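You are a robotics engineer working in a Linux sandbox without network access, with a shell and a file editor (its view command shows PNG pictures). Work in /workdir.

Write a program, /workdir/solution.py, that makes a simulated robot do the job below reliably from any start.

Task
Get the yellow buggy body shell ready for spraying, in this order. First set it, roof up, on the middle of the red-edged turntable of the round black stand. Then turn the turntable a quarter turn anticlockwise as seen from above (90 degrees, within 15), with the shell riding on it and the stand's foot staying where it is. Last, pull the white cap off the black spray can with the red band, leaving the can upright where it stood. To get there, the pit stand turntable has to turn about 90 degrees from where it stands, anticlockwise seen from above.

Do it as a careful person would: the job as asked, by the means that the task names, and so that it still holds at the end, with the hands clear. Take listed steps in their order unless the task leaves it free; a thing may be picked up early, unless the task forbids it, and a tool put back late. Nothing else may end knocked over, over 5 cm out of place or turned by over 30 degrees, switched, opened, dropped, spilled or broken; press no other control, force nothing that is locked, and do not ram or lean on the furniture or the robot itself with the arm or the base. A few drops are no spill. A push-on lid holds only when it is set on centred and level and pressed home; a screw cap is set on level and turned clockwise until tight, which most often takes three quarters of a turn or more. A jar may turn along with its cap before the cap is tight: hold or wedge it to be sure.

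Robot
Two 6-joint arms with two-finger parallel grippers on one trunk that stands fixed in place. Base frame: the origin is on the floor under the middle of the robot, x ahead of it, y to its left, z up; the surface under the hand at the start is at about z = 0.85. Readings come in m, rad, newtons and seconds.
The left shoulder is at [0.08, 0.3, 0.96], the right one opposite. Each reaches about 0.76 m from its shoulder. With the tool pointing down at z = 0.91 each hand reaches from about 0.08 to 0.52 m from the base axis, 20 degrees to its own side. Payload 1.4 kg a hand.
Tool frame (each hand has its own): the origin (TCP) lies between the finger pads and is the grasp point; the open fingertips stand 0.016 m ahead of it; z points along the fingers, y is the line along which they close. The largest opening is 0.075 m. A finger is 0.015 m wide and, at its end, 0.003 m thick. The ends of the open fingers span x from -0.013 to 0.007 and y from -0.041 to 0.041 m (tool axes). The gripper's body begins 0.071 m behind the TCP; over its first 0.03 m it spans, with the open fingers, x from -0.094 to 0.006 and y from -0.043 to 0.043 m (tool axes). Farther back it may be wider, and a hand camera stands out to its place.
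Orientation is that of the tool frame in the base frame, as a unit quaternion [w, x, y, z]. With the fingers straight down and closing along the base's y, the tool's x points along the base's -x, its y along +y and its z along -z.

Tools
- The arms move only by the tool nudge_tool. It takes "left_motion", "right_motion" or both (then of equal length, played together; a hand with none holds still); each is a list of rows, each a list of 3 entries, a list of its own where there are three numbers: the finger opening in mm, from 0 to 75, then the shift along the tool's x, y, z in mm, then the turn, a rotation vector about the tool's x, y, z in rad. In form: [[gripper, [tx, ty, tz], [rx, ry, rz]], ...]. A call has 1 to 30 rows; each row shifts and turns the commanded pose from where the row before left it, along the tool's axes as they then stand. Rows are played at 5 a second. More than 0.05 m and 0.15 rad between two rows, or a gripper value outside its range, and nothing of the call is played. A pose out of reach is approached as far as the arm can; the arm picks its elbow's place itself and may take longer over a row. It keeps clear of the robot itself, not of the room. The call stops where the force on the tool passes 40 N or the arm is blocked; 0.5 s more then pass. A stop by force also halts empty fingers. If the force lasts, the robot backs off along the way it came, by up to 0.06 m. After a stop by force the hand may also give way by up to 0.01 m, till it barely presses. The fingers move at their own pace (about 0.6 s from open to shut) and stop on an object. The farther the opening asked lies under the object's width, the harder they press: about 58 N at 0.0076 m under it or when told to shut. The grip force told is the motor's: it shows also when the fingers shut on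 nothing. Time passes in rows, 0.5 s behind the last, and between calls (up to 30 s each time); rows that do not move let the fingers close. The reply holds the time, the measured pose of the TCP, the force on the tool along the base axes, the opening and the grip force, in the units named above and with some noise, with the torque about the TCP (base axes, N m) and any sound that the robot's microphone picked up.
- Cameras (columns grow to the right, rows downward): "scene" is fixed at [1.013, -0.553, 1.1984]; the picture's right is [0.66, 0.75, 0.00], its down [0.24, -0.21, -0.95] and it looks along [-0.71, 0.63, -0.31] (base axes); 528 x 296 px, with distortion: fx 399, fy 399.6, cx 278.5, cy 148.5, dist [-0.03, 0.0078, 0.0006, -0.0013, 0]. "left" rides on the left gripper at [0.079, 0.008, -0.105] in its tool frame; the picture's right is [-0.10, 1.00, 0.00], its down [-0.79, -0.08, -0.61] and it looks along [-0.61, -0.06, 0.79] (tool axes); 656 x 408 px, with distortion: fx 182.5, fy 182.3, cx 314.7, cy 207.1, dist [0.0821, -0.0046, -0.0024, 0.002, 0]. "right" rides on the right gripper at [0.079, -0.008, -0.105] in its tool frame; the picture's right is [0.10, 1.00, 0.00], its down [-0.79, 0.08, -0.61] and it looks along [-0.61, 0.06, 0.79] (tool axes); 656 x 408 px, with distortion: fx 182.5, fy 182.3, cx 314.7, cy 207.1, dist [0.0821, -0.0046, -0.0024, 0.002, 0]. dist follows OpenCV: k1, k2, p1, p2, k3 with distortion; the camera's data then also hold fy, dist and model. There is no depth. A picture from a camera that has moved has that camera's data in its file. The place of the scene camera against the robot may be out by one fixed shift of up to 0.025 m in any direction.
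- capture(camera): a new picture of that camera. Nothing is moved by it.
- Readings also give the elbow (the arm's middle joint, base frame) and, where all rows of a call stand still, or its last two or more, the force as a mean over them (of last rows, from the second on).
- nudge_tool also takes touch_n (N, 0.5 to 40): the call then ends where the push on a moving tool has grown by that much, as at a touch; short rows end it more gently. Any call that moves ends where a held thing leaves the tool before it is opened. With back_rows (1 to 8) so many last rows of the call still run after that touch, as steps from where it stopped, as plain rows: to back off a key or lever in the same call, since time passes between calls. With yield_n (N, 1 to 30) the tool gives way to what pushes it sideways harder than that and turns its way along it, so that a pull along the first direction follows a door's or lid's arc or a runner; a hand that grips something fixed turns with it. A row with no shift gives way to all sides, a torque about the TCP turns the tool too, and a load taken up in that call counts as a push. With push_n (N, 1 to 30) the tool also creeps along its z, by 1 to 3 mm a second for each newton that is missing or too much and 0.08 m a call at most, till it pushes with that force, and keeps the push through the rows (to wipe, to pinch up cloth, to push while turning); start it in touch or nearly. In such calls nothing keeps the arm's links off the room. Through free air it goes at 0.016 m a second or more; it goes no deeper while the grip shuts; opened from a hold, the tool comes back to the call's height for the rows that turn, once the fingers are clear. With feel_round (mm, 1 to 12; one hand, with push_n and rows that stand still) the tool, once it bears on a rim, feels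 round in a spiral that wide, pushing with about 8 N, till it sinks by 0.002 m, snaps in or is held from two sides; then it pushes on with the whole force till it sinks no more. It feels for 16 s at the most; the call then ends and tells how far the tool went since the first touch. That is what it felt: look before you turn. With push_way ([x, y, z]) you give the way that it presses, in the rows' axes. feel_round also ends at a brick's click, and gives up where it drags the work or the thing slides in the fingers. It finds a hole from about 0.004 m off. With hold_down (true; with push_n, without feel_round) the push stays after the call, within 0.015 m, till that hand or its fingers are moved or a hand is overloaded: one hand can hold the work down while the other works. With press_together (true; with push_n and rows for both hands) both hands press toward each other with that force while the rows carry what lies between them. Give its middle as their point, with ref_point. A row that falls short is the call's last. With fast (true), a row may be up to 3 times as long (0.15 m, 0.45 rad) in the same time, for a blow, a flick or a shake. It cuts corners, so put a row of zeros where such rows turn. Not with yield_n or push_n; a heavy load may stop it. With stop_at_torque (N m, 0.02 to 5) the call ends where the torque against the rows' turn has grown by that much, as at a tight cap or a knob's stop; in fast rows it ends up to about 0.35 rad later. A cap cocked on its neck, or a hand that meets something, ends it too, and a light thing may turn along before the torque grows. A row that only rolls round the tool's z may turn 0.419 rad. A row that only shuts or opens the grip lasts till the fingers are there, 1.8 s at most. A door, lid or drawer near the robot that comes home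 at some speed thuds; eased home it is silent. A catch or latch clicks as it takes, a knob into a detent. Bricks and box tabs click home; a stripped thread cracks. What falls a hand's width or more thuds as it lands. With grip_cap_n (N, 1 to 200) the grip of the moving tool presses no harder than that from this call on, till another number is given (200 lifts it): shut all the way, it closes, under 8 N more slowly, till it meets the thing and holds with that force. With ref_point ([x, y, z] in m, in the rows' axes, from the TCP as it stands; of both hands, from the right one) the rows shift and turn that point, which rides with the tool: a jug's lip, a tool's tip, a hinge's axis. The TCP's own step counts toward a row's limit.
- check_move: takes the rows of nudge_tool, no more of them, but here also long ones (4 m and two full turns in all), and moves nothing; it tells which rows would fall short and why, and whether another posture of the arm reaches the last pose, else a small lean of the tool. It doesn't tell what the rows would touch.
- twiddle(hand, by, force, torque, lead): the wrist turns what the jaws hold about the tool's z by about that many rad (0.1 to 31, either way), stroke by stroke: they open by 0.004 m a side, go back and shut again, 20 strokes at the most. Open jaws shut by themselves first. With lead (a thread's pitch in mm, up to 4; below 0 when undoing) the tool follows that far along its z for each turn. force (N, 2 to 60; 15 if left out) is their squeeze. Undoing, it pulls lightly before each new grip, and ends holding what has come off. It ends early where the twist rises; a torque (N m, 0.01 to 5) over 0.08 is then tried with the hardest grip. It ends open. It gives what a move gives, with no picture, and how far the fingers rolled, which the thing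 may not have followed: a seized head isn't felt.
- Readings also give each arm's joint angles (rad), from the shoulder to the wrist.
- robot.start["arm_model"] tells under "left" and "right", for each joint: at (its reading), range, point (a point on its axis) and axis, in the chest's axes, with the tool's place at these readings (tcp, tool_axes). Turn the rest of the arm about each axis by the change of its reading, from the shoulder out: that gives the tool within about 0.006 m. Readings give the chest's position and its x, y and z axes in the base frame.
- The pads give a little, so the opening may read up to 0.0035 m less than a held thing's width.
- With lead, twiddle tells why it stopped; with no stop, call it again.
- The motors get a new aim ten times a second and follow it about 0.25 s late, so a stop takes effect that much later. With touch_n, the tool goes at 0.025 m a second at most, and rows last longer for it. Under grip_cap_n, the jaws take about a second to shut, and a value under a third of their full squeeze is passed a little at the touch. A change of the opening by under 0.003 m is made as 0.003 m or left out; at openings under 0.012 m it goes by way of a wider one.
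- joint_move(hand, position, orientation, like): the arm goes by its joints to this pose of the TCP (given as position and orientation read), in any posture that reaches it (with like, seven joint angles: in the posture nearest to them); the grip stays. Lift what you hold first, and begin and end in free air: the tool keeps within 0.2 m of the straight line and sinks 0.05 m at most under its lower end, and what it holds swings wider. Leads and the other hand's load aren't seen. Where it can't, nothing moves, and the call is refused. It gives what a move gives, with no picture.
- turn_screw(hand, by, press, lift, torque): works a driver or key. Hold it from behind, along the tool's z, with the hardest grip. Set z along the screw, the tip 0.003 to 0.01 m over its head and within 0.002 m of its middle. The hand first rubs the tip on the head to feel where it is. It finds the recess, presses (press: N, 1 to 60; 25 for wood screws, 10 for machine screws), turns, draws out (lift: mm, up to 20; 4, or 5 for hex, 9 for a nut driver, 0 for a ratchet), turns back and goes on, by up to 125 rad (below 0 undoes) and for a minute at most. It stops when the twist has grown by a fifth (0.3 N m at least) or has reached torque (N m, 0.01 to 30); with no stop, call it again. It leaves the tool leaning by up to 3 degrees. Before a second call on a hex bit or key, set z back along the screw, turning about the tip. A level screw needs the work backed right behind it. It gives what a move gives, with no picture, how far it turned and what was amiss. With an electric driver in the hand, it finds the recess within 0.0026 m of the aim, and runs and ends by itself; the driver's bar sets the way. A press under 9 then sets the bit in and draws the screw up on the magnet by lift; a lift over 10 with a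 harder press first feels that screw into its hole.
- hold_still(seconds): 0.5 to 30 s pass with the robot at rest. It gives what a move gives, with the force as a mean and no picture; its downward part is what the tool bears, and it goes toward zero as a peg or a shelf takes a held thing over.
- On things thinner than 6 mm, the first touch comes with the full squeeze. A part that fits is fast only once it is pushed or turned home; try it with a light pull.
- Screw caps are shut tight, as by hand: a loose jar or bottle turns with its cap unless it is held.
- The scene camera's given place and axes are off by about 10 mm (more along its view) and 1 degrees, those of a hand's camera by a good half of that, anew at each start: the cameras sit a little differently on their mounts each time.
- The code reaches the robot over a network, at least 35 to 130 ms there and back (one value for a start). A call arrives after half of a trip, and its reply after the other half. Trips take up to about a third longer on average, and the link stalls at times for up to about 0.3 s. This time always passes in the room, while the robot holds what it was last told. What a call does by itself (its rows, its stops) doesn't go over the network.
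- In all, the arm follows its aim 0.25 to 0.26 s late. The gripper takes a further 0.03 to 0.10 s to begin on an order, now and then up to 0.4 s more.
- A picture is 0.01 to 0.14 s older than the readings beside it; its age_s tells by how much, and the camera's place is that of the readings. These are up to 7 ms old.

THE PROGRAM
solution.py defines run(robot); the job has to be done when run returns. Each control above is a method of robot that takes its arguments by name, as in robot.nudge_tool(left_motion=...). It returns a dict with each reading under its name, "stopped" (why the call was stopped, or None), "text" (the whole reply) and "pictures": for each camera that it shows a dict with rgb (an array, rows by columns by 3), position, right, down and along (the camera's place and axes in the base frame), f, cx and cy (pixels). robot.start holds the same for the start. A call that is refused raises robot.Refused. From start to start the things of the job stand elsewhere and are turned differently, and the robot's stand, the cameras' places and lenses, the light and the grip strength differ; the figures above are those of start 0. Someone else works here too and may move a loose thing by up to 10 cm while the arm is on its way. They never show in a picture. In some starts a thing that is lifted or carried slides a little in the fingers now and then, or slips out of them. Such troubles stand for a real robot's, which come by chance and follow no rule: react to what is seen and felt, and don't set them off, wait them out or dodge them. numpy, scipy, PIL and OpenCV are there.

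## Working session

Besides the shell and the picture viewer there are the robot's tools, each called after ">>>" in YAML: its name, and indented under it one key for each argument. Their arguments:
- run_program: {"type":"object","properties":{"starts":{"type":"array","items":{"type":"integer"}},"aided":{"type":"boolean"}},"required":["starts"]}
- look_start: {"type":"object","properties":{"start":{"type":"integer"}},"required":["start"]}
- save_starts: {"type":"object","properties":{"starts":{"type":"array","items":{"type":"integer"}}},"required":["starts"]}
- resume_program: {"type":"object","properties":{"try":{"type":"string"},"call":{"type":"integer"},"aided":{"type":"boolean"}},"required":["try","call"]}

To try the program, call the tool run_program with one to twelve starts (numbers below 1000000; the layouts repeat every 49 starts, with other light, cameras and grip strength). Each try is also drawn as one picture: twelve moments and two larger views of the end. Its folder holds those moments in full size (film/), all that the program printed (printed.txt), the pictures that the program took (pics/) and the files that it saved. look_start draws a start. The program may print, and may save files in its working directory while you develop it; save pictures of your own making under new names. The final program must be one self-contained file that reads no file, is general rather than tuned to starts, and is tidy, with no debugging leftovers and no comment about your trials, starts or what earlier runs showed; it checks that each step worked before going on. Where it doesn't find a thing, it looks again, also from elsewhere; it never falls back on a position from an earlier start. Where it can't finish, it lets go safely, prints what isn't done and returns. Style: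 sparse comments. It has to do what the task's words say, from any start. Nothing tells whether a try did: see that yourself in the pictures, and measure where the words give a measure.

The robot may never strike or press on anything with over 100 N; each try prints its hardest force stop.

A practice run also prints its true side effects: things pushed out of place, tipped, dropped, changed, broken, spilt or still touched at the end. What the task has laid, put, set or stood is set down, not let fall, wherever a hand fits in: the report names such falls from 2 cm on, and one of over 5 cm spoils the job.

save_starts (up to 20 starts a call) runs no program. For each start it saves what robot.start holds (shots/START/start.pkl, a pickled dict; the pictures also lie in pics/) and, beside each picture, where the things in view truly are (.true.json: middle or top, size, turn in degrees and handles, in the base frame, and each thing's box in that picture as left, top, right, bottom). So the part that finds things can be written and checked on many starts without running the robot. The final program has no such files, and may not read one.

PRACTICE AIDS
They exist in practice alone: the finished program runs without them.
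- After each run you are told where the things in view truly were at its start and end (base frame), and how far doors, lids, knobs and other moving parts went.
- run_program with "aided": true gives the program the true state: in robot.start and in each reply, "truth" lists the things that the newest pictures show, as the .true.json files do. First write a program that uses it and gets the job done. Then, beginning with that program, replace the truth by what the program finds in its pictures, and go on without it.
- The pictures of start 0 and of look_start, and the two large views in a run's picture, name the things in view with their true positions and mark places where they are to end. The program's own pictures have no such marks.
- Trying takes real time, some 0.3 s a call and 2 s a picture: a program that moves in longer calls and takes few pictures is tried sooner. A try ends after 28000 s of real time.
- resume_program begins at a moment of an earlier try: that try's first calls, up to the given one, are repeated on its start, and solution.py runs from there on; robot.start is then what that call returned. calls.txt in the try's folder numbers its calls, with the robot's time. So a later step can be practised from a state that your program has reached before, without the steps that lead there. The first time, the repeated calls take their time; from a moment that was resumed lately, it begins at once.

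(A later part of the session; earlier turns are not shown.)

```bash
cd /workdir; cat dev/job.py
```

```text
COAST, CABIN_WIDTH = np.radians(4), 0.044
SHELL_GRIP, DRAG_GRIP, CAN_GRIP, CAP_GRIP, CAN_WEIGHT = 14, 9, 40, 25, 3.0
LOOKOUTS = [(0.3, 0.25), (0.42, 0.0), (0.42, 0.55), (0.3, -0.3), (0.47, 0.85)]


class Job:
    def __init__(self, robot):
        latest = dict(robot.start)
        self.robot, self.bench = robot, Bench()
        self.left, self.right = Arm(robot, "left", latest), Arm(robot, "right", latest)
        self.left.other, self.right.other = self.right, self.left
        self.things = self.bench.things
        self.agreeing = [self.right]
        self.loads = {}
        self.start_yaw = self.seat = self.can_home = None
        self.cap_off = False

    # Moving and looking

    def check(self, stopped):
        if stopped:
            raise Failed(f"a move was stopped: {stopped}")

    def travel(self, arm, goal):
        load = self.loads.get(arm.side)
        for _ in range(3):
            self.check(arm.go(*route(self.bench, arm, goal, load and load[:2]), step=0.03, turn=0.12))
            if apart(arm.command, arm.reading())[0] > 0.025:
                arm.command = arm.reading()
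            if apart(arm.pose(), goal)[0] < 0.03:
                return
        raise Failed(f"the {arm.side} hand does not get to its place")

    def arrive(self, arm, T, **options):
        if arm.settle(T, **options) > 0.01:
            raise Failed(f"the {arm.side} hand does not get to its place")

    def lookout(self, arm, reach, inward):
        """A pose above everything on the bench, from which the hand's camera looks over it."""
        heading = inward * -np.sign(arm.kin.base[1])
        return aim(arm.kin.base * [1, 1, 0] + reach * rotz(heading)[:, 0] + UP * (TABLE + 0.26), 0.65, heading)

    def park(self, arm):
        self.travel(arm, self.lookout(arm, 0.27, -0.2))

    def look(self, arm, calibrate=False):
        sight = arm.look(calibrate)
        self.bench.note(sight, keep=arm in self.agreeing)
        say('look', arm.side, 'lev', sight.levelled, f'area {arm.dbg[0]:.3f}', arm.dbg[1], 'miss', (arm.dbg_miss * [1000, 57.3, 57.3, 57.3]).round(1), 'dq', np.degrees(np.delete(arm.offsets, 2)).round(1), (arm.shift * 1000).round(1))
        return sight

    def on_stand(self):
        return "shell" in self.things and self.things["shell"][2, 3] > TABLE + PAD_Z / 2

    def spot(self, sight, name):
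        """Finds a thing in a picture and notes its pose."""
        if name == "shell":
            T = self.spot_shell(sight)
        else:
            T = find_can(sight, not self.cap_off) if name == "can" else find_stand(sight)
        dbg_spot(self, name, T)
        if T is not None:
            self.things[name] = lying([*T[:2, 3], yaw(T)], T[2, 3] if name == "shell" else TABLE)
            self.bench.eyes[name] = sight.pose[:3, 3]
        return T is not None

    def spot_shell(self, sight):
        """The shell on the mat or on the turntable, whichever fits the picture better."""
        best, known, P = (0, None), self.things.get("shell"), self.things.get("stand")
        for z, likely in zip([TABLE + PAD_Z, TABLE][::1 if self.on_stand() else -1], (0.1, 0)):
            if best[0] < 1.55 and (z == TABLE or P is not None):
                score, S = find_shell(sight, z)
                if S is not None and (z == TABLE or across(S, P) < 0.13) and score + likely > best[0]:
                    best = (score + likely, lying([*S[:2, 3], yaw(S)], z))
        if best[1] is None and known is not None:
            return self.follow_shell(sight, 0.45)
        return best[1]

    def follow_shell(self, sight, least):
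        """The shell's pose if the picture shows it about where it is thought to be, or else None."""
        S = self.things["shell"]
        F, share = track_shell(sight, S)
        say('follow share', round(share, 2), 'shift', (1000 * (inv(S) @ F)[:3, 3]).round(1), np.degrees(yaw(inv(S) @ F)).round(1))
        if share < least or across(F, S) > 0.015 or abs(yaw(inv(S) @ F)) > 0.15:
            return None
        return lying([*F[:2, 3], yaw(F)], S[2, 3])

    def search(self, name):
        """Looks over the bench from one high place after another until the thing is seen."""
        for place, arm in product(LOOKOUTS, [self.right, self.left][::-1 if name == "can" else 1]):
            self.travel(arm, self.lookout(arm, *place))
            found = self.spot(self.look(arm, calibrate=True), name)
            if place != LOOKOUTS[0]:
                self.park(arm)
            if found:
                return
        raise Failed(f"the {name} was not found")

    def locate(self, arm, name, heading=None, tilt=0.7, beside=(), busy=(), **coming):
        """Measures a thing from near by, with those beside it in view; gives the picture that did it."""
        tried = []
        for _ in range(8):
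            if name not in self.things or len(tried) == 3:
                self.search(name)
                tried = []
            before = self.things[name]
            views = vantages(self.bench.changed(**coming), arm, (name, *beside), heading, tilt, busy)
            views = views or vantages(self.bench, arm, [name], heading, tilt, busy)
            views = [V for V in views if all(apart(V, U)[0] > 0.07 for U in tried)]
            if not views:
                break
            self.travel(arm, views[0])
            sight = self.look(arm, calibrate=True)
            if not self.spot(sight, name) or not sight.levelled:
                tried.append(views[0])
            elif across(before, self.things[name]) < 0.04 and sight.shows(sight.project(outline(name, self.things[name])[:, :3])).mean() > 0.9:
                return sight
        raise Failed(f"the {name} could not be measured")

    def align_left(self, name, *args, **options):
        """Measures a thing with the left hand, and makes that hand's places agree with the right one's there."""
        arm, T = self.left, self.things[name]
        sight = self.locate(arm, name, *args, **options)
        shift = (T - self.things[name])[:3, 3]
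        if np.linalg.norm(shift) > 0.04:
            raise Failed(f"the {name} is no longer where it was seen")
        arm.shift += shift
        sight.pose, self.things[name], self.agreeing = shifted(sight.pose, shift), T, [self.right, arm]
        self.bench.note(sight)

    def look_round(self, arm, name, plan):
        """Gives the first plan that comes up while the hand looks at the mat round a thing from one side after another."""
        found, outward = plan(), arm.outward(self.things[name][:3, 3])
        for side in (0, -0.7, 0.7):
            if found is None:
                for V in vantages(self.bench, arm, [name], outward + side, 0.3)[:1]:
                    self.travel(arm, raised(V, 0.04) if arm.room(raised(V, 0.04)) > 0.05 else V)
                    self.look(arm)
                    found = plan()
        return found

    def rise(self, arm):
        """Lifts the hand from its start. Where the bench reaches behind it, the can may stand there, so it swings outward first."""
        side, shoulder, T = np.sign(arm.kin.base[1]), frame(p=arm.kin.base), raised(arm.pose(), 0.03)
        self.bench.note(arm.first_sight, keep=False)
        path = [T]
        if T[0, 3] - MAT_X[arm.first_sight.bare.any(1)].min(initial=1) > 0.08 and not self.bench.doubt:
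            swung = [shoulder @ frame(rotz(side * a)) @ inv(shoulder) @ T for a in np.arange(0.05, 0.21 - side * arm.outward(T[:3, 3]), 0.025)]
            path = [U for U in swung if self.bench.gap(arm.balls(U, OPEN)) > 0.02] or path
        self.check(arm.go(*path, step=0.015))
        self.check(arm.go(*leg(arm, path[-1], self.lookout(arm, 0.25, -side * arm.outward(path[-1][:3, 3]))), step=0.03, turn=0.12))

    def survey(self):
        for arm in (self.left, self.right):
            if arm.pose()[2, 3] < TABLE + 0.2:
                self.rise(arm)
        for arm, names in ((self.left, ["can"]), (self.right, ["can", "stand", "shell"])):
            self.travel(arm, self.lookout(arm, *LOOKOUTS[0]))
            sight = self.look(arm, calibrate=True)
            for name in names:
                self.spot(sight, name)
        self.park(self.left)
        for name in names:
            if name not in self.things:
                self.search(name)

    # The shell

    def can_is_near(self):
        return across(self.things["can"], self.things["stand"]) < 0.21

    def measure_stand(self):
        near = self.can_is_near()
        sight = self.locate(self.right, "stand", beside=["can"] * int(near))
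        if not self.spot(sight, "can") and near:
            self.locate(self.right, "can", tilt=0.9)
        self.start_yaw = yaw(self.things["stand"])

    def measure_load(self, arm):
        """Measures the shell and, if it lies on the turntable, the stand in what the shell leaves bare of it."""
        sight = self.locate(arm, "shell", beside=["stand"] * int(self.on_stand()))
        if not self.on_stand():
            return False
        S, P = self.things["shell"], self.things["stand"]
        turn = yaw(P) if self.seat is None else yaw(S) - self.seat
        sight.cover(HULL + WING, S)
        guesses = [lying([*T[:2, 3], turn], TABLE) for T in (P, S @ frame(p=[-BALANCE, 0, 0]))]
        F, counts = max((fit_stand(sight, T, (8, 6, 4, 3)) for T in guesses), key=lambda fit: fit[1][:, 0].sum())
        P = lying([*F[:2, 3], turn], TABLE) if counts[1, 0] >= 6 else guesses[0]
        F, match, area = fit_plate(sight, P)
        more = yaw(inv(P) @ F)
        dbg_spot(self, 'stand', P)
        say('counts', counts.tolist(), 'dyaw', np.degrees(more).round(1), 'match', round(match, 2), round(area))
        if match > 0.75 and area > 40:
            P = P @ frame(rotz(more if abs(more) > 0.1 else more / 2))
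        self.things["stand"], self.seat = P, yaw(S) - yaw(P)
        self.spot(sight, "can")
        say('OFFSET', (1000 * (inv(self.things["shell"]) @ self.things["stand"])[:2, 3]).round(1))
        dbg_offset(self)
        return True

    def off_middle(self):
        return across(self.things["shell"] @ frame(p=[-0.004, 0, 0]), self.things["stand"])

    def set_shell(self):
        bench, right, left = self.bench, self.right, self.left
        for _ in range(7):
            if not self.on_stand():
                self.measure_stand()
            if self.measure_load(right) and self.off_middle() < 0.009:
                return
            plan = plan_shell(bench, right, left)
            if plan is None:
                dbg_dump(self)
                free = self.look_round(right, "shell", lambda: plan_shell(bench.changed(can=None), right, left))
                if free is None:
                    break
                plan = free if free[1] else plan_shell(bench, right, left)
                if plan is None:
                    H, D = free[0]
                    self.clear_can(D, QUARTER, right.balls(D @ H, OPEN))
                    continue
            carry, drag = plan
            say('plan', carry and (np.degrees([tilt_of(carry[0]), yaw(carry[1])]).round()), drag and 'drag')
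            if carry:
                self.carry_shell(*carry)
            else:
                self.drag_shell(drag)
        raise Failed("the shell could not be set on the middle of the turntable")

    def pinch_shell(self, G, force, deeper):
        """Comes down on the cabin and shuts the hand."""
        arm, S = self.right, self.things["shell"]
        self.travel(arm, raised(G, HOVER))
        F = self.follow_shell(self.look(arm), 0.4)
        dbg_spot(self, 'shell', F)
        if F is None:
            raise Failed("the shell is no longer where it was seen")
        self.things["shell"], self.seat, G = F, None, F @ inv(S) @ G
        arm.settle(raised(G, HOVER * 0.8), within=0.002, tries=2)
        self.check(arm.push_on(raised(G, 0.006), step=0.008))
        self.arrive(arm, G)
        # The cabin narrows toward its roof, where the fingers slide off.
        for depth in (deeper, deeper + 0.005):
            if depth > deeper:
                arm.fingers(70)
            arm.settle(raised(G, -depth), within=0.001, tries=2)
            width = arm.fingers(0, rest=6, grip_cap_n=force)
            st(arm, f'pinched dz {1000 * (arm.pose() - G)[2, 3]:.1f}')
            if width > CABIN_WIDTH - 0.003:
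                break
        if not 0.03 < width < 0.06:
            raise Failed("the fingers missed the cabin")
        H = inv(self.things["shell"]) @ arm.pose()
        askew = np.clip(wrap(2 * heading_of(H)) / 2, -ALIGNING, ALIGNING)
        self.things["shell"] = self.things["shell"] @ lying([*H[:2, 3], askew], 0) @ frame(p=[-H[0, 3], 0, 0])
        self.loads["right"] = ("shell", inv(arm.pose()) @ self.things["shell"], None)

    def release_shell(self):
        arm = self.right
        S = arm.pose() @ self.loads.pop("right")[1]
        self.things["shell"] = lying([*S[:2, 3], yaw(S)], TABLE + PAD_Z * (S[2, 3] > TABLE + PAD_Z / 2))
        arm.fingers(75)
        self.check(arm.push_on(arm.reaching(raised(arm.pose(), HOVER)), step=0.01))

    def drag_shell(self, path):
        arm = self.right
        self.pinch_shell(path[0], DRAG_GRIP, 0.008)
        rise = min(arm.pose()[2, 3] - path[0][2, 3], 0)
        stopped = arm.push_on(*(raised(T, rise - 0.002) for T in path), step=0.008, turn=0.05)
        if not stopped:
            arm.settle(raised(path[-1], rise), within=0.003, tries=2)
        st(arm, 'dragged')
        self.release_shell()

    def carry_shell(self, H, D):
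        arm, G = self.right, self.things["shell"] @ H
        name, other = ("shell", "stand") if self.on_stand() else ("stand", "shell")
        busy = [arm.balls(raised(T, up), OPEN) for T, up in product((G, D @ H), (0, 0.07))]
        self.align_left(name, heading_of(D @ H) - QUARTER, beside=[other], busy=busy, shell=raised(D, 0.015))
        self.pinch_shell(G, SHELL_GRIP, 0.002)
        G, held = arm.pose(), self.loads["right"][1]
        self.loads["right"] = ("shell", held, G)
        top = raised(G, TABLE + PAD_Z + 0.025 - self.things["shell"][2, 3])
        inward = -rotz(arm.outward(G[:3, 3]))[:, 0]
        top = next((T for T in (shifted(top, d * inward) for d in (0, 0.015, 0.03, 0.05)) if arm.room(T) > 0.02), raised(G, HOVER))
        self.check(arm.push_on(raised(G, 0.02), top, step=0.012))
        self.travel(arm, arm.reaching(raised(D @ inv(held), 0.025)))
        self.look(arm)
        G = self.line_up(D)
        if arm.settle(arm.reaching(raised(G, 0.007)), within=0.001) > 0.005:
            self.park(self.left)
            self.arrive(arm, arm.reaching(raised(G, 0.007)))
        say('above', (1000 * (arm.pose() - G)[:3, 3]).round(1))
        G = arm.reaching(raised(G, -0.002))
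        self.check(arm.push_on(G, step=0.003))
        self.arrive(arm, G, within=0.002, tries=1)
        say('down2', (1000 * (arm.pose() - G)[:3, 3]).round(1))
        self.release_shell()
        self.park(self.left)

    def line_up(self, D):
        """Brings the held shell over its place D while the left hand watches from the side; gives the pose that sets it down."""
< truncated lines 304-327 >
...= ("shell", held, home)
        return D @ inv(held)

    # The turntable

    def turn_left(self):
        return QUARTER - wrap(yaw(self.things["stand"]) - self.start_yaw)

    def turn_plate(self):
        bench, right, left = self.bench, self.right, self.left
        for _ in range(6):
            rest = self.turn_left()
            say('REST', np.degrees(rest).round(1))
            if np.radians(-11) < rest < np.radians(8):
                return
            angle = rest - np.sign(rest) * COAST
            plan = lambda arm: plan_push(bench, arm, self.things["stand"], self.things["shell"], angle)
            free = bench.things_gap(sweep(self.things["shell"], self.things["stand"], angle), shell=None, stand=None) > 0.001
            (cost, path), (other_cost, _) = plan(right), plan(left)
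            say('costs', cost, other_cost, free)
            if not free or min(cost, other_cost) == np.inf:
                dbg_dump(self)
                self.clear_can(self.things["shell"], angle)
            elif cost < other_cost + 12:
                self.push_plate(right, path)
            else:
                self.park(right)
                self.align_left("shell", beside=["stand"])
                self.push_plate(left, plan(left)[1])
                self.park(left)
            if not self.measure_load(right):
                raise Failed("the shell came off the turntable")
        if abs(self.turn_left()) > np.radians(12):
            raise Failed(f"the turntable is {np.degrees(self.turn_left()):.0f} degrees short of its quarter turn")

    def push_plate(self, arm, path):
        if path is None:
            raise Failed(f"the {arm.side} hand finds no way to turn the turntable")
        say('push', arm.side, np.degrees([tilt_of(path[0])] + [heading_of(T) for T in path]).round())
        self.travel(arm, raised(path[0], HOVER + 0.01) if arm.room(raised(path[0], HOVER + 0.01)) > 0 else raised(path[0], HOVER))
        self.look(arm)
        arm.fingers(0, grip_cap_n=200)
        arm.settle(raised(path[0], 0.03), within=0.002, tries=2)
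        self.check(arm.push_on(raised(path[0], 0.004), step=0.008))
        arm.settle(path[0], tries=2)
        for T in path[1:-1]:
            self.check(arm.push_on(T, step=0.004, turn=0.06))
            arm.settle(T, tries=1)
            dbg_push(self, arm, T)
        S, P = self.things["shell"], self.things["stand"]
        turn = frame(rotz(wrap(np.arctan2(*(path[-2] - P)[1::-1, 3]) - np.arctan2(*(path[1] - P)[1::-1, 3]))))
        self.things["shell"], self.things["stand"] = P @ turn @ inv(P) @ S, P @ turn
        self.check(arm.push_on(path[-1], step=0.005))
        arm.settle(path[-1], within=0.003, tries=1)
        self.check(arm.push_on(raised(path[-1], HOVER), step=0.01))
        self.travel(arm, raised(backed(path[-1], 0.07), 0.05))
        arm.fingers(75)

    # The can

    def face_can(self, arm, H):
        """Brings the open hand before the can, to where it sees it between its fingers; gives the hold's pose."""
        C = self.things["can"]
        self.travel(arm, backed(C @ H, STANDOFF))
        for _ in range(3):
            arm.settle(backed(C @ H, STANDOFF), within=0.002, tries=2)
            F = track_can(self.look(arm), C, not self.cap_off)
            if F is None or across(F, self.things["can"]) > 0.025:
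                raise Failed("the can is no longer where it was seen")
            before, C = C, frame(p=apply(F, UP * H[2, 3]) * [1, 1, 0] + UP * TABLE)
            dbg_spot(self, 'can', C)
            say('track', (1000 * (C - before)[:2, 3]).round(1), 'lean', np.degrees(F[:2, 2]).round(1))
            if across(C, before) < 0.004:
                break
        return C @ H

    def take(self, arm, G, force):
        arm.settle(backed(G, 0.05), within=0.002, tries=2)
        for distance in (0.03, 0.012, 0):
            self.check(arm.push_on(backed(G, distance), step=0.006))
        self.arrive(arm, G, tries=2)
        width = arm.fingers(0, rest=4, grip_cap_n=force)
        st(arm, 'took')
        if not 0.058 < width < 0.071:
            raise Failed("the fingers missed the can")

    def take_can(self, H):
        arm = self.left
        G = self.face_can(arm, H)
        self.take(arm, G, CAN_GRIP)
        arm.shift[:2] += (self.things["can"] @ H - G)[:2, 3]
        self.loads["left"] = ("can", inv(arm.pose()) @ self.things["can"], None)

    def move_can(self, M):
        """Lifts the held can a little and stands it at M."""
        arm, G = self.left, self.left.pose()
        goal = shifted(G, (M - self.things["can"])[:3, 3])
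        self.check(arm.send([arm.kin.bearing(arm.as_read(raised(G, 0.012)), UP * CAN_WEIGHT)], step=0.006))
        arm.settle(raised(G, 0.012), within=0.003, tries=3)
        st(arm, 'can up')
        dbg_can(self)
        self.check(arm.push_on(raised(goal, 0.012), step=0.006))
        arm.settle(raised(goal, 0.008), within=0.002, tries=2)
        st(arm, 'can over')
        dbg_can(self)
        self.things["can"] = M
        self.check(arm.go(goal, step=0.004))
        arm.settle(raised(goal, -0.001), tries=2)
        st(arm, 'can down')
        dbg_can(self)

    def withdraw(self, arm):
        """Opens the hand and draws it straight back from the can."""
        self.loads.pop(arm.side, None)
        G = arm.pose()
        arm.fingers(75)
        # The fingers are only a little wider than the can, and the soft joints stray as they change their way.
        for distance in (0.003, 0.007, 0.012, 0.018, 0.025, 0.035, 0.05, STANDOFF):
            self.check(arm.push_on(backed(G, distance), step=0.008))
            say('  back', distance, (1000 * (inv(G) @ arm.pose())[:3, 3]).round(1))
        dbg_can(self)

    def locate_can_left(self):
        self.align_left("can", self.left.outward(self.things["can"][:3, 3]) - 0.9, 0.9)

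    def shift_can(self, *wishes):
        """Stands the can at the nearest free place that meets a wish, the first one if it can be met."""
        bench, arm, C = self.bench, self.left, self.things["can"]
        self.park(self.right)
        self.locate_can_left()
        places = lambda: (M for meets in wishes for M in can_shifts(bench, C) if meets(M) and can_holds(bench, arm, C, M))
        M = self.look_round(arm, "can", lambda: next(places(), None))
        if M is None:
            dbg_dump(self)
            raise Failed("the can is in the way or out of reach, and there is no other place for it")
        say('SHIFT', (M - C)[:2, 3])
        self.carry_can(M)
        self.park(arm)
        self.locate(self.right, "can", tilt=0.9)

    def carry_can(self, M):
        arm, C = self.left, self.things["can"]
        holds = can_holds(self.bench, arm, C, M)
        if not holds:
            raise Failed("the left hand cannot take the can")
        self.take_can(min(holds, key=lambda t: abs(wrap(heading_of(t[1]) - arm.outward(C[:3, 3]) + 0.6)) - 20 * t[0] + 0.5 * self.bench.whim())[1])
        if self.can_home is None:
            self.can_home = C
        self.move_can(M)
        self.withdraw(arm)

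    def clear_can(self, D, angle, *more):
        """Stands the can out of the way of the shell at D, as it turns by this angle, and of the hand that turns it."""
        bench = self.bench
        needed = turning_room(bench.changed(can=None), self.right, self.left, D, angle)
        gap = lambda M: bench.things_gap(np.vstack([needed, *more]), can=M, shell=None, stand=None)
        if needed is None or gap(self.things["can"]) > 0.015:
            raise Failed("the hands find no way to turn the turntable")
        self.locate(self.right, "can", tilt=0.9)
        self.shift_can(lambda M: gap(M) > 0.025, lambda M: gap(M) > 0.016)

    def pull_cap(self):
        bench, left, right = self.bench, self.left, self.right
        if self.cap_off:
            return
        self.locate(right, "can", right.outward(self.things["can"][:3, 3]) + 0.3, 0.9)
        plan = lambda C, *steepest: plan_uncap(bench, left, right, C, self.things["can"] if self.can_home is None else self.can_home, *steepest)
        if plan(self.things["can"]) is None:
            self.shift_can(lambda M: plan(M, 1.3), lambda M: plan(M, 1.4), plan)
        holds = plan(self.things["can"])
        if holds is None:
            dbg_dump(self)
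            raise Failed("the hands cannot both reach the can")
        self.locate_can_left()
        say('holds', np.degrees([heading_of(holds[0]), heading_of(holds[1]), tilt_of(holds[1])]).round())
        H = self.face_can(right, holds[1])
        self.take_can(holds[0])
        self.take(right, H, CAP_GRIP)
        H = right.pose()
        self.pop_cap()
        self.loads["right"] = ("cap", inv(H) @ frame(p=[*H[:2, 3], TABLE + CAP_Z[0]]), None)
        self.check(right.go(raised(H, 0.05), backed(raised(H, 0.05), STANDOFF), step=0.012))
        st(right, 'cap up')
        self.put_cap()
        self.park(right)
        if self.can_home is not None:
            self.move_can(self.can_home)
        self.withdraw(left)

    def pop_cap(self):
        """The left hand bears the can down while the right one pulls the cap and rocks it."""
        left, right = self.left, self.right
        L, R, rest = left.reading(), right.reading(), left.command
        axis = rotz(heading_of(R))[:, 0]
        stopped = None
        for rock in (0, 0.08, -0.08, 0.14, -0.14, 0.2, -0.2, 0.27, -0.27):
            # A command that leads the hand by much more than 0.05 m at a light load counts as a blocked arm.
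            if stopped or not rock:
                press = left.bearing(L, -13 * UP, 0.05 if stopped else 0.085)
                stopped = left.send([press], step=0.01, turn=0.04, rest=2)
                st(left, 'press')
            B = right.bearing(R, 5 * UP, 0.048)
            stopped = stopped or right.send([frame(rot(axis * rock) @ B[:3, :3], B[:3, 3])], step=0.01, turn=0.04, rest=2)
            st(right, f'pull {rock} {"pop" in right.latest["text"]}')
            self.cap_off = bool(right.reading()[2, 3] - R[2, 3] > 0.015 + left.reading()[2, 3] - L[2, 3] and right.opening() > 0.05)
            if self.cap_off or right.opening() < 0.05:
                break
        if not self.cap_off:
            right.send([R], step=0.01)
        left.send([rest], step=0.01)
        dbg_can(self)
        if not self.cap_off:
            raise Failed("the cap did not come off")

    def put_cap(self):
        """Sets the cap down rim first; where the hand has to lean less than it did, the cap swings level in a light grip."""
        arm = self.right
        H = inv(self.loads["right"][1])
        C, G = self.things["can"], self.left.pose()
        places = [C] if self.can_home is None else spaced(C, self.can_home, 0.03, 1) + [C]
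        busy = [self.left.balls(backed(shifted(G, (M - C)[:3, 3]), d), OPEN) for M in places for d in (0, STANDOFF)]
        T = plan_cap_place(self.bench, arm, H[2, 3], np.vstack(busy + [outline("can", M) for M in places]))
        ahead = rotz(heading_of(T))[:, 0]
        rim = T[:3, 3] + CAN_RADIUS * ahead - UP * H[2, 3]
        arc = [frame(T[:3, :3], rim + rot(a * np.cross(UP, ahead)) @ (T[:3, 3] - rim)) for a in np.linspace(tilt_of(H) - tilt_of(T), 0, 4)]
        self.travel(arm, raised(arc[0], 0.035))
        self.look(arm)
        dbg_can(self)
        arm.settle(raised(arc[0], 0.015), within=0.003, tries=2)
        self.check(arm.push_on(raised(arc[0], 0.002), step=0.005))
        arm.fingers(0, grip_cap_n=4)
        arm.push_on(*arc[1:], step=0.003)
        arm.settle(raised(T, -0.002), tries=2)
        st(arm, 'cap down')
        dbg_can(self)
        self.loads.pop("right")
        self.things["cap"] = raised(frame(p=T[:3, 3]), -H[2, 3])
        arm.fingers(75)
        self.check(arm.push_on(raised(arm.pose(), 0.06), step=0.01))
        dbg_can(self)

    def restore_can(self):
        """Sees that the can stands upright where it stood, and stands it there if it does not."""
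        for _ in range(3):
            self.park(self.left)
            self.locate(self.right, "can", tilt=0.9)
            if self.can_home is None or across(self.things["can"], self.can_home) < 0.02:
                return
            self.park(self.right)
            self.locate_can_left()
            self.carry_can(self.can_home)
        raise Failed("the can is not back at its place")

    # The whole

    def review(self):
        if not self.measure_load(self.right) or self.off_middle() > 0.02 or abs(self.turn_left()) > np.radians(14):
            self.set_shell()
            self.turn_plate()

    def let_go(self):
        """Sets down what the hands hold and draws them back."""
        for arm in (self.right, self.left):
            name, held, home = self.loads.get(arm.side, (None,) * 3)
            holding = arm.opening() > 0.025
            if name == "cap" and holding:
                self.put_cap()
            elif name == "shell" and holding:
                if home is not None:
                    self.travel(arm, raised(home, 0.025))
                    arm.settle(raised(home, 0.007), tries=3)
                    arm.settle(home, tries=2)
                self.release_shell()
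            elif name == "can":
                C = arm.pose() @ held
                self.things["can"] = frame(p=[*C[:2, 3], TABLE])
                if holding:
                    arm.go(raised(arm.pose(), TABLE - C[2, 3]), step=0.004)
                self.withdraw(arm)
            elif "can" in self.things and across(arm.pose(), self.things["can"]) < 0.05:
                self.withdraw(arm)
            else:
                self.loads.pop(arm.side, None)
                arm.fingers(75)

    def attempt(self, step, tries=4):
        for failures in range(tries):
            self.bench.doubt = min(failures, 1)
            try:
                return step()
            except Failed as trouble:
                say('TROUBLE', trouble)
                print('TROUBLE', trouble)
                dbg_dump(self)
                self.let_go()
                if failures == tries - 1:
                    raise


def run(robot):
    job = Job(robot)
    steps = [("the bench is not surveyed", job.survey), ("the shell is not set on the turntable", job.set_shell),
             ("the turntable is not turned", job.turn_plate), ("the cap is not off the can", job.pull_cap),
             ("the can is not seen upright at its place", job.restore_can), ("the shell is not seen in place at the end", job.review)]
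    try:
        while steps:
            say('=====', steps[0][0], job.right.latest['time_s'])
            job.attempt(steps[0][1])
            steps.pop(0)
    except (Failed, robot.Refused) as trouble:
        print(f"Not finished ({trouble}): " + "; ".join(text for text, _ in steps))
    for arm in (job.left, job.right):
        try:
            job.park(arm)
        except (Failed, robot.Refused) as trouble:
            print(f"The {arm.side} hand is not drawn back: {trouble}")
```

>>> run_program:
  starts: [140,146,139,111,107,105]
  aided: true

```text
start 140: the program ran to its end; ended at 240 s after 143 calls; force stops 0; side effects: none; picture: runs/038_start140/film.png
truly, at the start (base frame, m): buggy body shell middle [0.571, -0.324, 0.872], turned -4.0 degrees; pit stand top top [0.57, -0.1, 0.902], turned -90.0 degrees; pit stand turntable middle [0.57, -0.1, 0.897], turned to -0.0 degrees (shut 0.0, open 360.0); red spray paint can middle [0.605, 0.153, 0.939], turned -166.0 degrees; lid middle [0.605, 0.153, 1.023], turned -166.0 degrees; kitchen scale tare button middle [0.704, 0.135, 0.869], slid to -0.0 (shut 0.0, open 0.002); kitchen scale middle [0.79, 0.19, 0.859], turned -90.0 degrees; front suspension arm middle [0.738, -0.513, 0.875], turned to -0.1 degrees (shut -2.0, open 11.0); ribbed front wheel middle [0.74, -0.55, 0.877], turned 0.0 degrees; pit stand middle [0.57, -0.1, 0.871], turned -90.0 degrees; pliers middle [0.688, -0.042, 0.858], turned -84.0 degrees; tie rod middle [0.755, -0.518, 0.877], slid to -0.0 (shut -0.007, open 0.007)
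truly, at the end (base frame, m): buggy body shell middle [0.575, -0.104, 0.924], turned 50.0 degrees; pit stand top top [0.57, -0.1, 0.902], turned 2.0 degrees; pit stand turntable middle [0.57, -0.1, 0.897], turned to 91.8 degrees (shut 0.0, open 360.0); red spray paint can middle [0.605, 0.152, 0.939], turned -166.0 degrees; lid middle [0.488, 0.082, 0.876], turned -172.0 degrees; pit stand middle [0.57, -0.1, 0.871], turned -90.0 degrees
truly, parts that move: pit stand turntable turns from 0 (shut) to 360 (open) degrees: -0 at the start, -0 to 91.8 on the way, 91.8 at the end; kitchen scale tare button slides from 0 (shut) to 2 (open) mm: -0 at the start, -0 to -0 on the way, -0 at the end; front suspension arm turns from -2 (shut) to 11 (open) degrees: -0.1 at the start, -0.1 to -0.1 on the way, -0.1 at the end; tie rod slides from -7 (shut) to 7 (open) mm: -0 at the start, -0 to -0 on the way, -0 at the end; servo tester switch slides from 0 (shut) to 8 (open) mm: 0 at the start, 0 to 0 on the way, 0 at the end; servo tester knob turns from -70 (shut) to 70 (open) degrees: -0 at the start, -0 to -0 on the way, -0 at the end; steering bellcrank turns from -25 (shut) to 25 (open) degrees: -0 at the start, -0 to -0 on the way, -0 at the end; front suspension arm turns from -2 (shut) to 11 (open) degrees: -0.1 at the start, -0.1 to -0.1 on the way, -0.1 at the end

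start 146: the program ran to its end; ended at 502 s after 169 calls; force stops 0; side effects: shell tipped; shell was dropped, not set down; picture: runs/038_start146/film.png
truly, at the start (base frame, m): buggy body shell middle [0.596, -0.289, 0.872], turned 175.0 degrees; pit stand top top [0.57, -0.05, 0.902], turned -90.0 degrees; pit stand turntable middle [0.57, -0.05, 0.897], turned to -0.0 degrees (shut 0.0, open 360.0); red spray paint can middle [0.502, 0.197, 0.939], turned -58.0 degrees; lid middle [0.502, 0.197, 1.023], turned -58.0 degrees; pit stand middle [0.57, -0.05, 0.871], turned -90.0 degrees; kitchen scale tare button middle [0.704, 0.185, 0.869], slid to -0.0 (shut 0.0, open 0.002); ribbed front wheel middle [0.738, -0.352, 0.877], turned -3.0 degrees; front suspension arm middle [0.736, -0.386, 0.875], turned to -0.1 degrees (shut -2.0, open 11.0); front suspension arm middle [0.738, -0.463, 0.875], turned to -0.1 degrees (shut -2.0, open 11.0); steering bellcrank middle [0.764, -0.414, 0.872], turned to -0.0 degrees (shut -25.0, open 25.0); steering bellcrank middle [0.765, -0.434, 0.872], turned to -0.0 degrees (shut -25.0, open 25.0); tie rod middle [0.755, -0.468, 0.877], slid to -0.0 (shut -0.007, open 0.007); ribbed front wheel middle [0.74, -0.5, 0.877], turned 0.0 degrees; servo tester switch middle [0.772, -0.161, 0.868], slid to 0.0 (shut 0.0, open 0.008); pliers middle [0.688, 0.008, 0.858], turned -84.0 degrees
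truly, at the end (base frame, m): buggy body shell middle [0.603, -0.099, 0.897], turned 95.0 degrees; pit stand top top [0.57, -0.05, 0.902], turned -88.0 degrees; pit stand turntable middle [0.57, -0.05, 0.897], turned to 2.4 degrees (shut 0.0, open 360.0); red spray paint can middle [0.502, 0.197, 0.939], turned -58.0 degrees; lid middle [0.502, 0.197, 1.023], turned -58.0 degrees
truly, parts that move: pit stand turntable turns from 0 (shut) to 360 (open) degrees: -0 at the start, -0 to 2.4 on the way, 2.4 at the end; kitchen scale tare button slides from 0 (shut) to 2 (open) mm: -0 at the start, -0 to -0 on the way, -0 at the end; front suspension arm turns from -2 (shut) to 11 (open) degrees: -0.1 at the start, -0.1 to -0.1 on the way, -0.1 at the end; front suspension arm turns from -2 (shut) to 11 (open) degrees: -0.1 at the start, -0.1 to -0.1 on the way, -0.1 at the end; steering bellcrank turns from -25 (shut) to 25 (open) degrees: -0 at the start, -0 to -0 on the way, -0 at the end; steering bellcrank turns from -25 (shut) to 25 (open) degrees: -0 at the start, -0 to -0 on the way, -0 at the end; tie rod slides from -7 (shut) to 7 (open) mm: -0 at the start, -0 to -0 on the way, -0 at the end; servo tester switch slides from 0 (shut) to 8 (open) mm: 0 at the start, 0 to 0 on the way, 0 at the end
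TROUBLE a move was stopped: stopped in row 15 (right hand): the held thing left the tool; the commanded pose is now the measured one
TROUBLE the stand could not be measured
TROUBLE the shell could not be measured
TROUBLE the shell could not be measured
Not finished (the shell could not be measured): the shell is not set on the turntable; the turntable is not turned; the cap is not off the can; the can is not seen upright at its place; the shell is not seen in place at the end

start 139: the program ran to its end; ended at 766 s after 224 calls; force stops 0; side effects: none; picture: runs/038_start139/film.png
truly, at the start (base frame, m): buggy body shell middle [0.631, -0.315, 0.872], turned -149.0 degrees; pit stand top top [0.62, -0.1, 0.902], turned -90.0 degrees; pit stand turntable middle [0.62, -0.1, 0.897], turned to -0.0 degrees (shut 0.0, open 360.0); red spray paint can middle [0.584, 0.042, 0.939], turned -58.0 degrees; pit stand middle [0.62, -0.1, 0.871], turned -90.0 degrees; lid middle [0.584, 0.042, 1.023], turned -58.0 degrees; kitchen scale tare button middle [0.754, 0.135, 0.869], slid to -0.0 (shut 0.0, open 0.002); ribbed front wheel middle [0.788, -0.402, 0.877], turned -3.0 degrees; front suspension arm middle [0.786, -0.436, 0.875], turned to -0.1 degrees (shut -2.0, open 11.0); pliers middle [0.738, -0.042, 0.858], turned -84.0 degrees; front suspension arm middle [0.788, -0.513, 0.875], turned to -0.1 degrees (shut -2.0, open 11.0); servo tester knob middle [0.839, -0.215, 0.872], turned to -0.0 degrees (shut -70.0, open 70.0)
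truly, at the end (base frame, m): buggy body shell middle [0.657, -0.073, 0.912], turned -40.0 degrees; pit stand top top [0.62, -0.1, 0.902], turned -93.0 degrees; pit stand turntable middle [0.62, -0.1, 0.897], turned to -2.5 degrees (shut 0.0, open 360.0); red spray paint can middle [0.584, 0.042, 0.939], turned -58.0 degrees; lid middle [0.584, 0.042, 1.023], turned -58.0 degrees
truly, parts that move: pit stand turntable turns from 0 (shut) to 360 (open) degrees: -0 at the start, -2.6 to -0 on the way, -2.5 at the end; kitchen scale tare button slides from 0 (shut) to 2 (open) mm: -0 at the start, -0 to -0 on the way, -0 at the end; front suspension arm turns from -2 (shut) to 11 (open) degrees: -0.1 at the start, -0.1 to -0.1 on the way, -0.1 at the end; front suspension arm turns from -2 (shut) to 11 (open) degrees: -0.1 at the start, -0.1 to -0.1 on the way, -0.1 at the end; servo tester knob turns from -70 (shut) to 70 (open) degrees: -0 at the start, -0 to -0 on the way, -0 at the end; steering knuckle turns from -25 (shut) to 25 (open) degrees: -0 at the start, -0 to -0 on the way, -0 at the end; servo tester switch slides from 0 (shut) to 8 (open) mm: 0 at the start, 0 to 0 on the way, 0 at the end; battery strap turns from 0 (shut) to 115 (open) degrees: -0 at the start, -0 to -0 on the way, -0 at the end
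TROUBLE the shell was not found
TROUBLE the shell was not found
TROUBLE the shell could not be measured
TROUBLE the shell was not found
Not finished (the shell was not found): the shell is not set on the turntable; the turntable is not turned; the cap is not off the can; the can is not seen upright at its place; the shell is not seen in place at the end

start 111: the program ran to its end; ended at 264 s after 184 calls; force stops 0; side effects: none; picture: runs/038_start111/film.png
truly, at the start (base frame, m): buggy body shell middle [0.432, -0.236, 0.872], turned 99.0 degrees; pit stand top top [0.52, -0.05, 0.902], turned -90.0 degrees; pit stand turntable middle [0.52, -0.05, 0.897], turned to -0.0 degrees (shut 0.0, open 360.0); red spray paint can middle [0.545, 0.263, 0.939], turned -142.0 degrees; lid middle [0.545, 0.263, 1.023], turned -142.0 degrees; pit stand middle [0.52, -0.05, 0.871], turned -90.0 degrees; kitchen scale tare button middle [0.654, 0.185, 0.869], slid to -0.0 (shut 0.0, open 0.002); ribbed front wheel middle [0.688, -0.352, 0.877], turned -3.0 degrees; front suspension arm middle [0.686, -0.386, 0.875], turned to -0.1 degrees (shut -2.0, open 11.0); front suspension arm middle [0.688, -0.463, 0.875], turned to -0.1 degrees (shut -2.0, open 11.0); pliers middle [0.638, 0.008, 0.858], turned -84.0 degrees; steering knuckle middle [0.69, -0.49, 0.877], turned to -0.0 degrees (shut -25.0, open 25.0); tie rod middle [0.705, -0.468, 0.877], slid to -0.0 (shut -0.007, open 0.007); ribbed front wheel middle [0.69, -0.5, 0.877], turned 0.0 degrees; kitchen scale middle [0.74, 0.24, 0.859], turned -90.0 degrees; servo tester switch middle [0.722, -0.161, 0.868], slid to 0.0 (shut 0.0, open 0.008)
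truly, at the end (base frame, m): buggy body shell middle [0.515, -0.046, 0.924], turned -129.0 degrees; pit stand top top [0.52, -0.05, 0.902], turned 2.0 degrees; pit stand turntable middle [0.52, -0.05, 0.897], turned to 91.8 degrees (shut 0.0, open 360.0); red spray paint can middle [0.542, 0.259, 0.939], turned -143.0 degrees; lid middle [0.434, 0.105, 0.876], turned 178.0 degrees; ribbed front wheel middle [0.688, -0.352, 0.877], turned -3.0 degrees; front suspension arm middle [0.686, -0.386, 0.875], turned to -0.1 degrees (shut -2.0, open 11.0); pit stand middle [0.52, -0.05, 0.871], turned -90.0 degrees; kitchen scale tare button middle [0.654, 0.185, 0.869], slid to -0.0 (shut 0.0, open 0.002); front suspension arm middle [0.688, -0.463, 0.875], turned to -0.1 degrees (shut -2.0, open 11.0)
truly, parts that move: pit stand turntable turns from 0 (shut) to 360 (open) degrees: -0 at the start, -0.1 to 91.8 on the way, 91.8 at the end; kitchen scale tare button slides from 0 (shut) to 2 (open) mm: -0 at the start, -0 to -0 on the way, -0 at the end; front suspension arm turns from -2 (shut) to 11 (open) degrees: -0.1 at the start, -0.1 to -0.1 on the way, -0.1 at the end; front suspension arm turns from -2 (shut) to 11 (open) degrees: -0.1 at the start, -0.1 to -0.1 on the way, -0.1 at the end; steering knuckle turns from -25 (shut) to 25 (open) degrees: -0 at the start, -0 to -0 on the way, -0 at the end; tie rod slides from -7 (shut) to 7 (open) mm: -0 at the start, -0 to -0 on the way, -0 at the end; servo tester switch slides from 0 (shut) to 8 (open) mm: 0 at the start, 0 to 0 on the way, 0 at the end; front suspension arm turns from -2 (shut) to 11 (open) degrees: -0.1 at the start, -0.1 to -0.1 on the way, -0.1 at the end

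start 107: the program ran to its end; ended at 224 s after 133 calls; force stops 0; side effects: none; picture: runs/038_start107/film.png
truly, at the start (base frame, m): buggy body shell middle [0.542, -0.242, 0.872], turned -170.0 degrees; pit stand top top [0.52, -0.05, 0.902], turned -90.0 degrees; pit stand turntable middle [0.52, -0.05, 0.897], turned to -0.0 degrees (shut 0.0, open 360.0); red spray paint can middle [0.437, 0.255, 0.939], turned -29.0 degrees; lid middle [0.437, 0.255, 1.023], turned -29.0 degrees; kitchen scale tare button middle [0.654, 0.185, 0.869], slid to -0.0 (shut 0.0, open 0.002); kitchen scale middle [0.74, 0.24, 0.859], turned -90.0 degrees; pit stand middle [0.52, -0.05, 0.871], turned -90.0 degrees; ribbed front wheel middle [0.688, -0.352, 0.877], turned -3.0 degrees; steering knuckle middle [0.688, -0.358, 0.877], turned to -0.0 degrees (shut -25.0, open 25.0); front suspension arm middle [0.686, -0.386, 0.875], turned to -0.1 degrees (shut -2.0, open 11.0); pliers middle [0.638, 0.008, 0.858], turned -84.0 degrees; front suspension arm middle [0.688, -0.463, 0.875], turned to -0.1 degrees (shut -2.0, open 11.0); steering knuckle middle [0.69, -0.49, 0.877], turned to -0.0 degrees (shut -25.0, open 25.0); tie rod middle [0.705, -0.468, 0.877], slid to -0.0 (shut -0.007, open 0.007); ribbed front wheel middle [0.69, -0.5, 0.877], turned 0.0 degrees
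truly, at the end (base frame, m): buggy body shell middle [0.523, -0.049, 0.924], turned 50.0 degrees; pit stand top top [0.52, -0.05, 0.902], turned -3.0 degrees; pit stand turntable middle [0.52, -0.05, 0.897], turned to 86.5 degrees (shut 0.0, open 360.0); red spray paint can middle [0.437, 0.255, 0.939], turned -29.0 degrees; lid middle [0.43, 0.123, 0.876], turned -70.0 degrees; ribbed front wheel middle [0.688, -0.352, 0.877], turned -3.0 degrees; steering knuckle middle [0.688, -0.358, 0.877], turned to -0.0 degrees (shut -25.0, open 25.0); front suspension arm middle [0.686, -0.386, 0.875], turned to -0.1 degrees (shut -2.0, open 11.0); kitchen scale tare button middle [0.654, 0.185, 0.869], slid to -0.0 (shut 0.0, open 0.002); pit stand middle [0.52, -0.05, 0.871], turned -90.0 degrees; front suspension arm middle [0.688, -0.463, 0.875], turned to -0.1 degrees (shut -2.0, open 11.0)
truly, parts that move: pit stand turntable turns from 0 (shut) to 360 (open) degrees: -0 at the start, -3.9 to 86.5 on the way, 86.5 at the end; kitchen scale tare button slides from 0 (shut) to 2 (open) mm: -0 at the start, -0 to -0 on the way, -0 at the end; steering knuckle turns from -25 (shut) to 25 (open) degrees: -0 at the start, -0 to -0 on the way, -0 at the end; front suspension arm turns from -2 (shut) to 11 (open) degrees: -0.1 at the start, -0.1 to -0.1 on the way, -0.1 at the end; front suspension arm turns from -2 (shut) to 11 (open) degrees: -0.1 at the start, -0.1 to -0.1 on the way, -0.1 at the end; steering knuckle turns from -25 (shut) to 25 (open) degrees: -0 at the start, -0 to -0 on the way, -0 at the end; tie rod slides from -7 (shut) to 7 (open) mm: -0 at the start, -0 to -0 on the way, -0 at the end; drag link slides from -6 (shut) to 6 (open) mm: -0 at the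 start, -0 to -0 on the way, -0 at the end

start 105: the program ran to its end; ended at 293 s after 179 calls; force stops 0; side effects: none; picture: runs/038_start105/film.png
truly, at the start (base frame, m): buggy body shell middle [0.521, -0.271, 0.872], turned -114.0 degrees; pit stand top top [0.57, -0.05, 0.902], turned -90.0 degrees; pit stand turntable middle [0.57, -0.05, 0.897], turned to -0.0 degrees (shut 0.0, open 360.0); red spray paint can middle [0.605, 0.251, 0.939], turned -31.0 degrees; lid middle [0.605, 0.251, 1.023], turned -31.0 degrees; kitchen scale tare button middle [0.704, 0.185, 0.869], slid to -0.0 (shut 0.0, open 0.002); pit stand middle [0.57, -0.05, 0.871], turned -90.0 degrees; kitchen scale middle [0.79, 0.24, 0.859], turned -90.0 degrees; pliers middle [0.688, 0.008, 0.858], turned -84.0 degrees; ribbed front wheel middle [0.74, -0.5, 0.877], turned 0.0 degrees; front suspension arm middle [0.738, -0.463, 0.875], turned to -0.1 degrees (shut -2.0, open 11.0); tie rod middle [0.755, -0.468, 0.877], slid to -0.0 (shut -0.007, open 0.007); front suspension arm middle [0.736, -0.386, 0.875], turned to -0.1 degrees (shut -2.0, open 11.0); steering rack middle [0.752, -0.424, 0.87], slid to -0.0 (shut -0.007, open 0.007); ribbed front wheel middle [0.738, -0.352, 0.877], turned -3.0 degrees; steering bellcrank middle [0.765, -0.434, 0.872], turned to -0.0 degrees (shut -25.0, open 25.0)
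truly, at the end (base frame, m): buggy body shell middle [0.575, -0.049, 0.924], turned 47.0 degrees; pit stand top top [0.57, -0.05, 0.902], turned -2.0 degrees; pit stand turntable middle [0.57, -0.05, 0.897], turned to 87.9 degrees (shut 0.0, open 360.0); red spray paint can middle [0.606, 0.247, 0.939], turned -32.0 degrees; lid middle [0.473, -0.136, 0.876], turned -81.0 degrees
truly, parts that move: pit stand turntable turns from 0 (shut) to 360 (open) degrees: -0 at the start, -0 to 87.9 on the way, 87.9 at the end; kitchen scale tare button slides from 0 (shut) to 2 (open) mm: -0 at the start, -0 to -0 on the way, -0 at the end; front suspension arm turns from -2 (shut) to 11 (open) degrees: -0.1 at the start, -0.1 to -0.1 on the way, -0.1 at the end; tie rod slides from -7 (shut) to 7 (open) mm: -0 at the start, -0 to -0 on the way, -0 at the end; front suspension arm turns from -2 (shut) to 11 (open) degrees: -0.1 at the start, -0.1 to -0.1 on the way, -0.1 at the end; steering rack slides from -7 (shut) to 7 (open) mm: -0 at the start, -0 to -0 on the way, -0 at the end; steering bellcrank turns from -25 (shut) to 25 (open) degrees: -0 at the start, -0 to -0 on the way, -0 at the end; steering bellcrank turns from -25 (shut) to 25 (open) degrees: -0 at the start, -0 to -0 on the way, -0 at the end
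```

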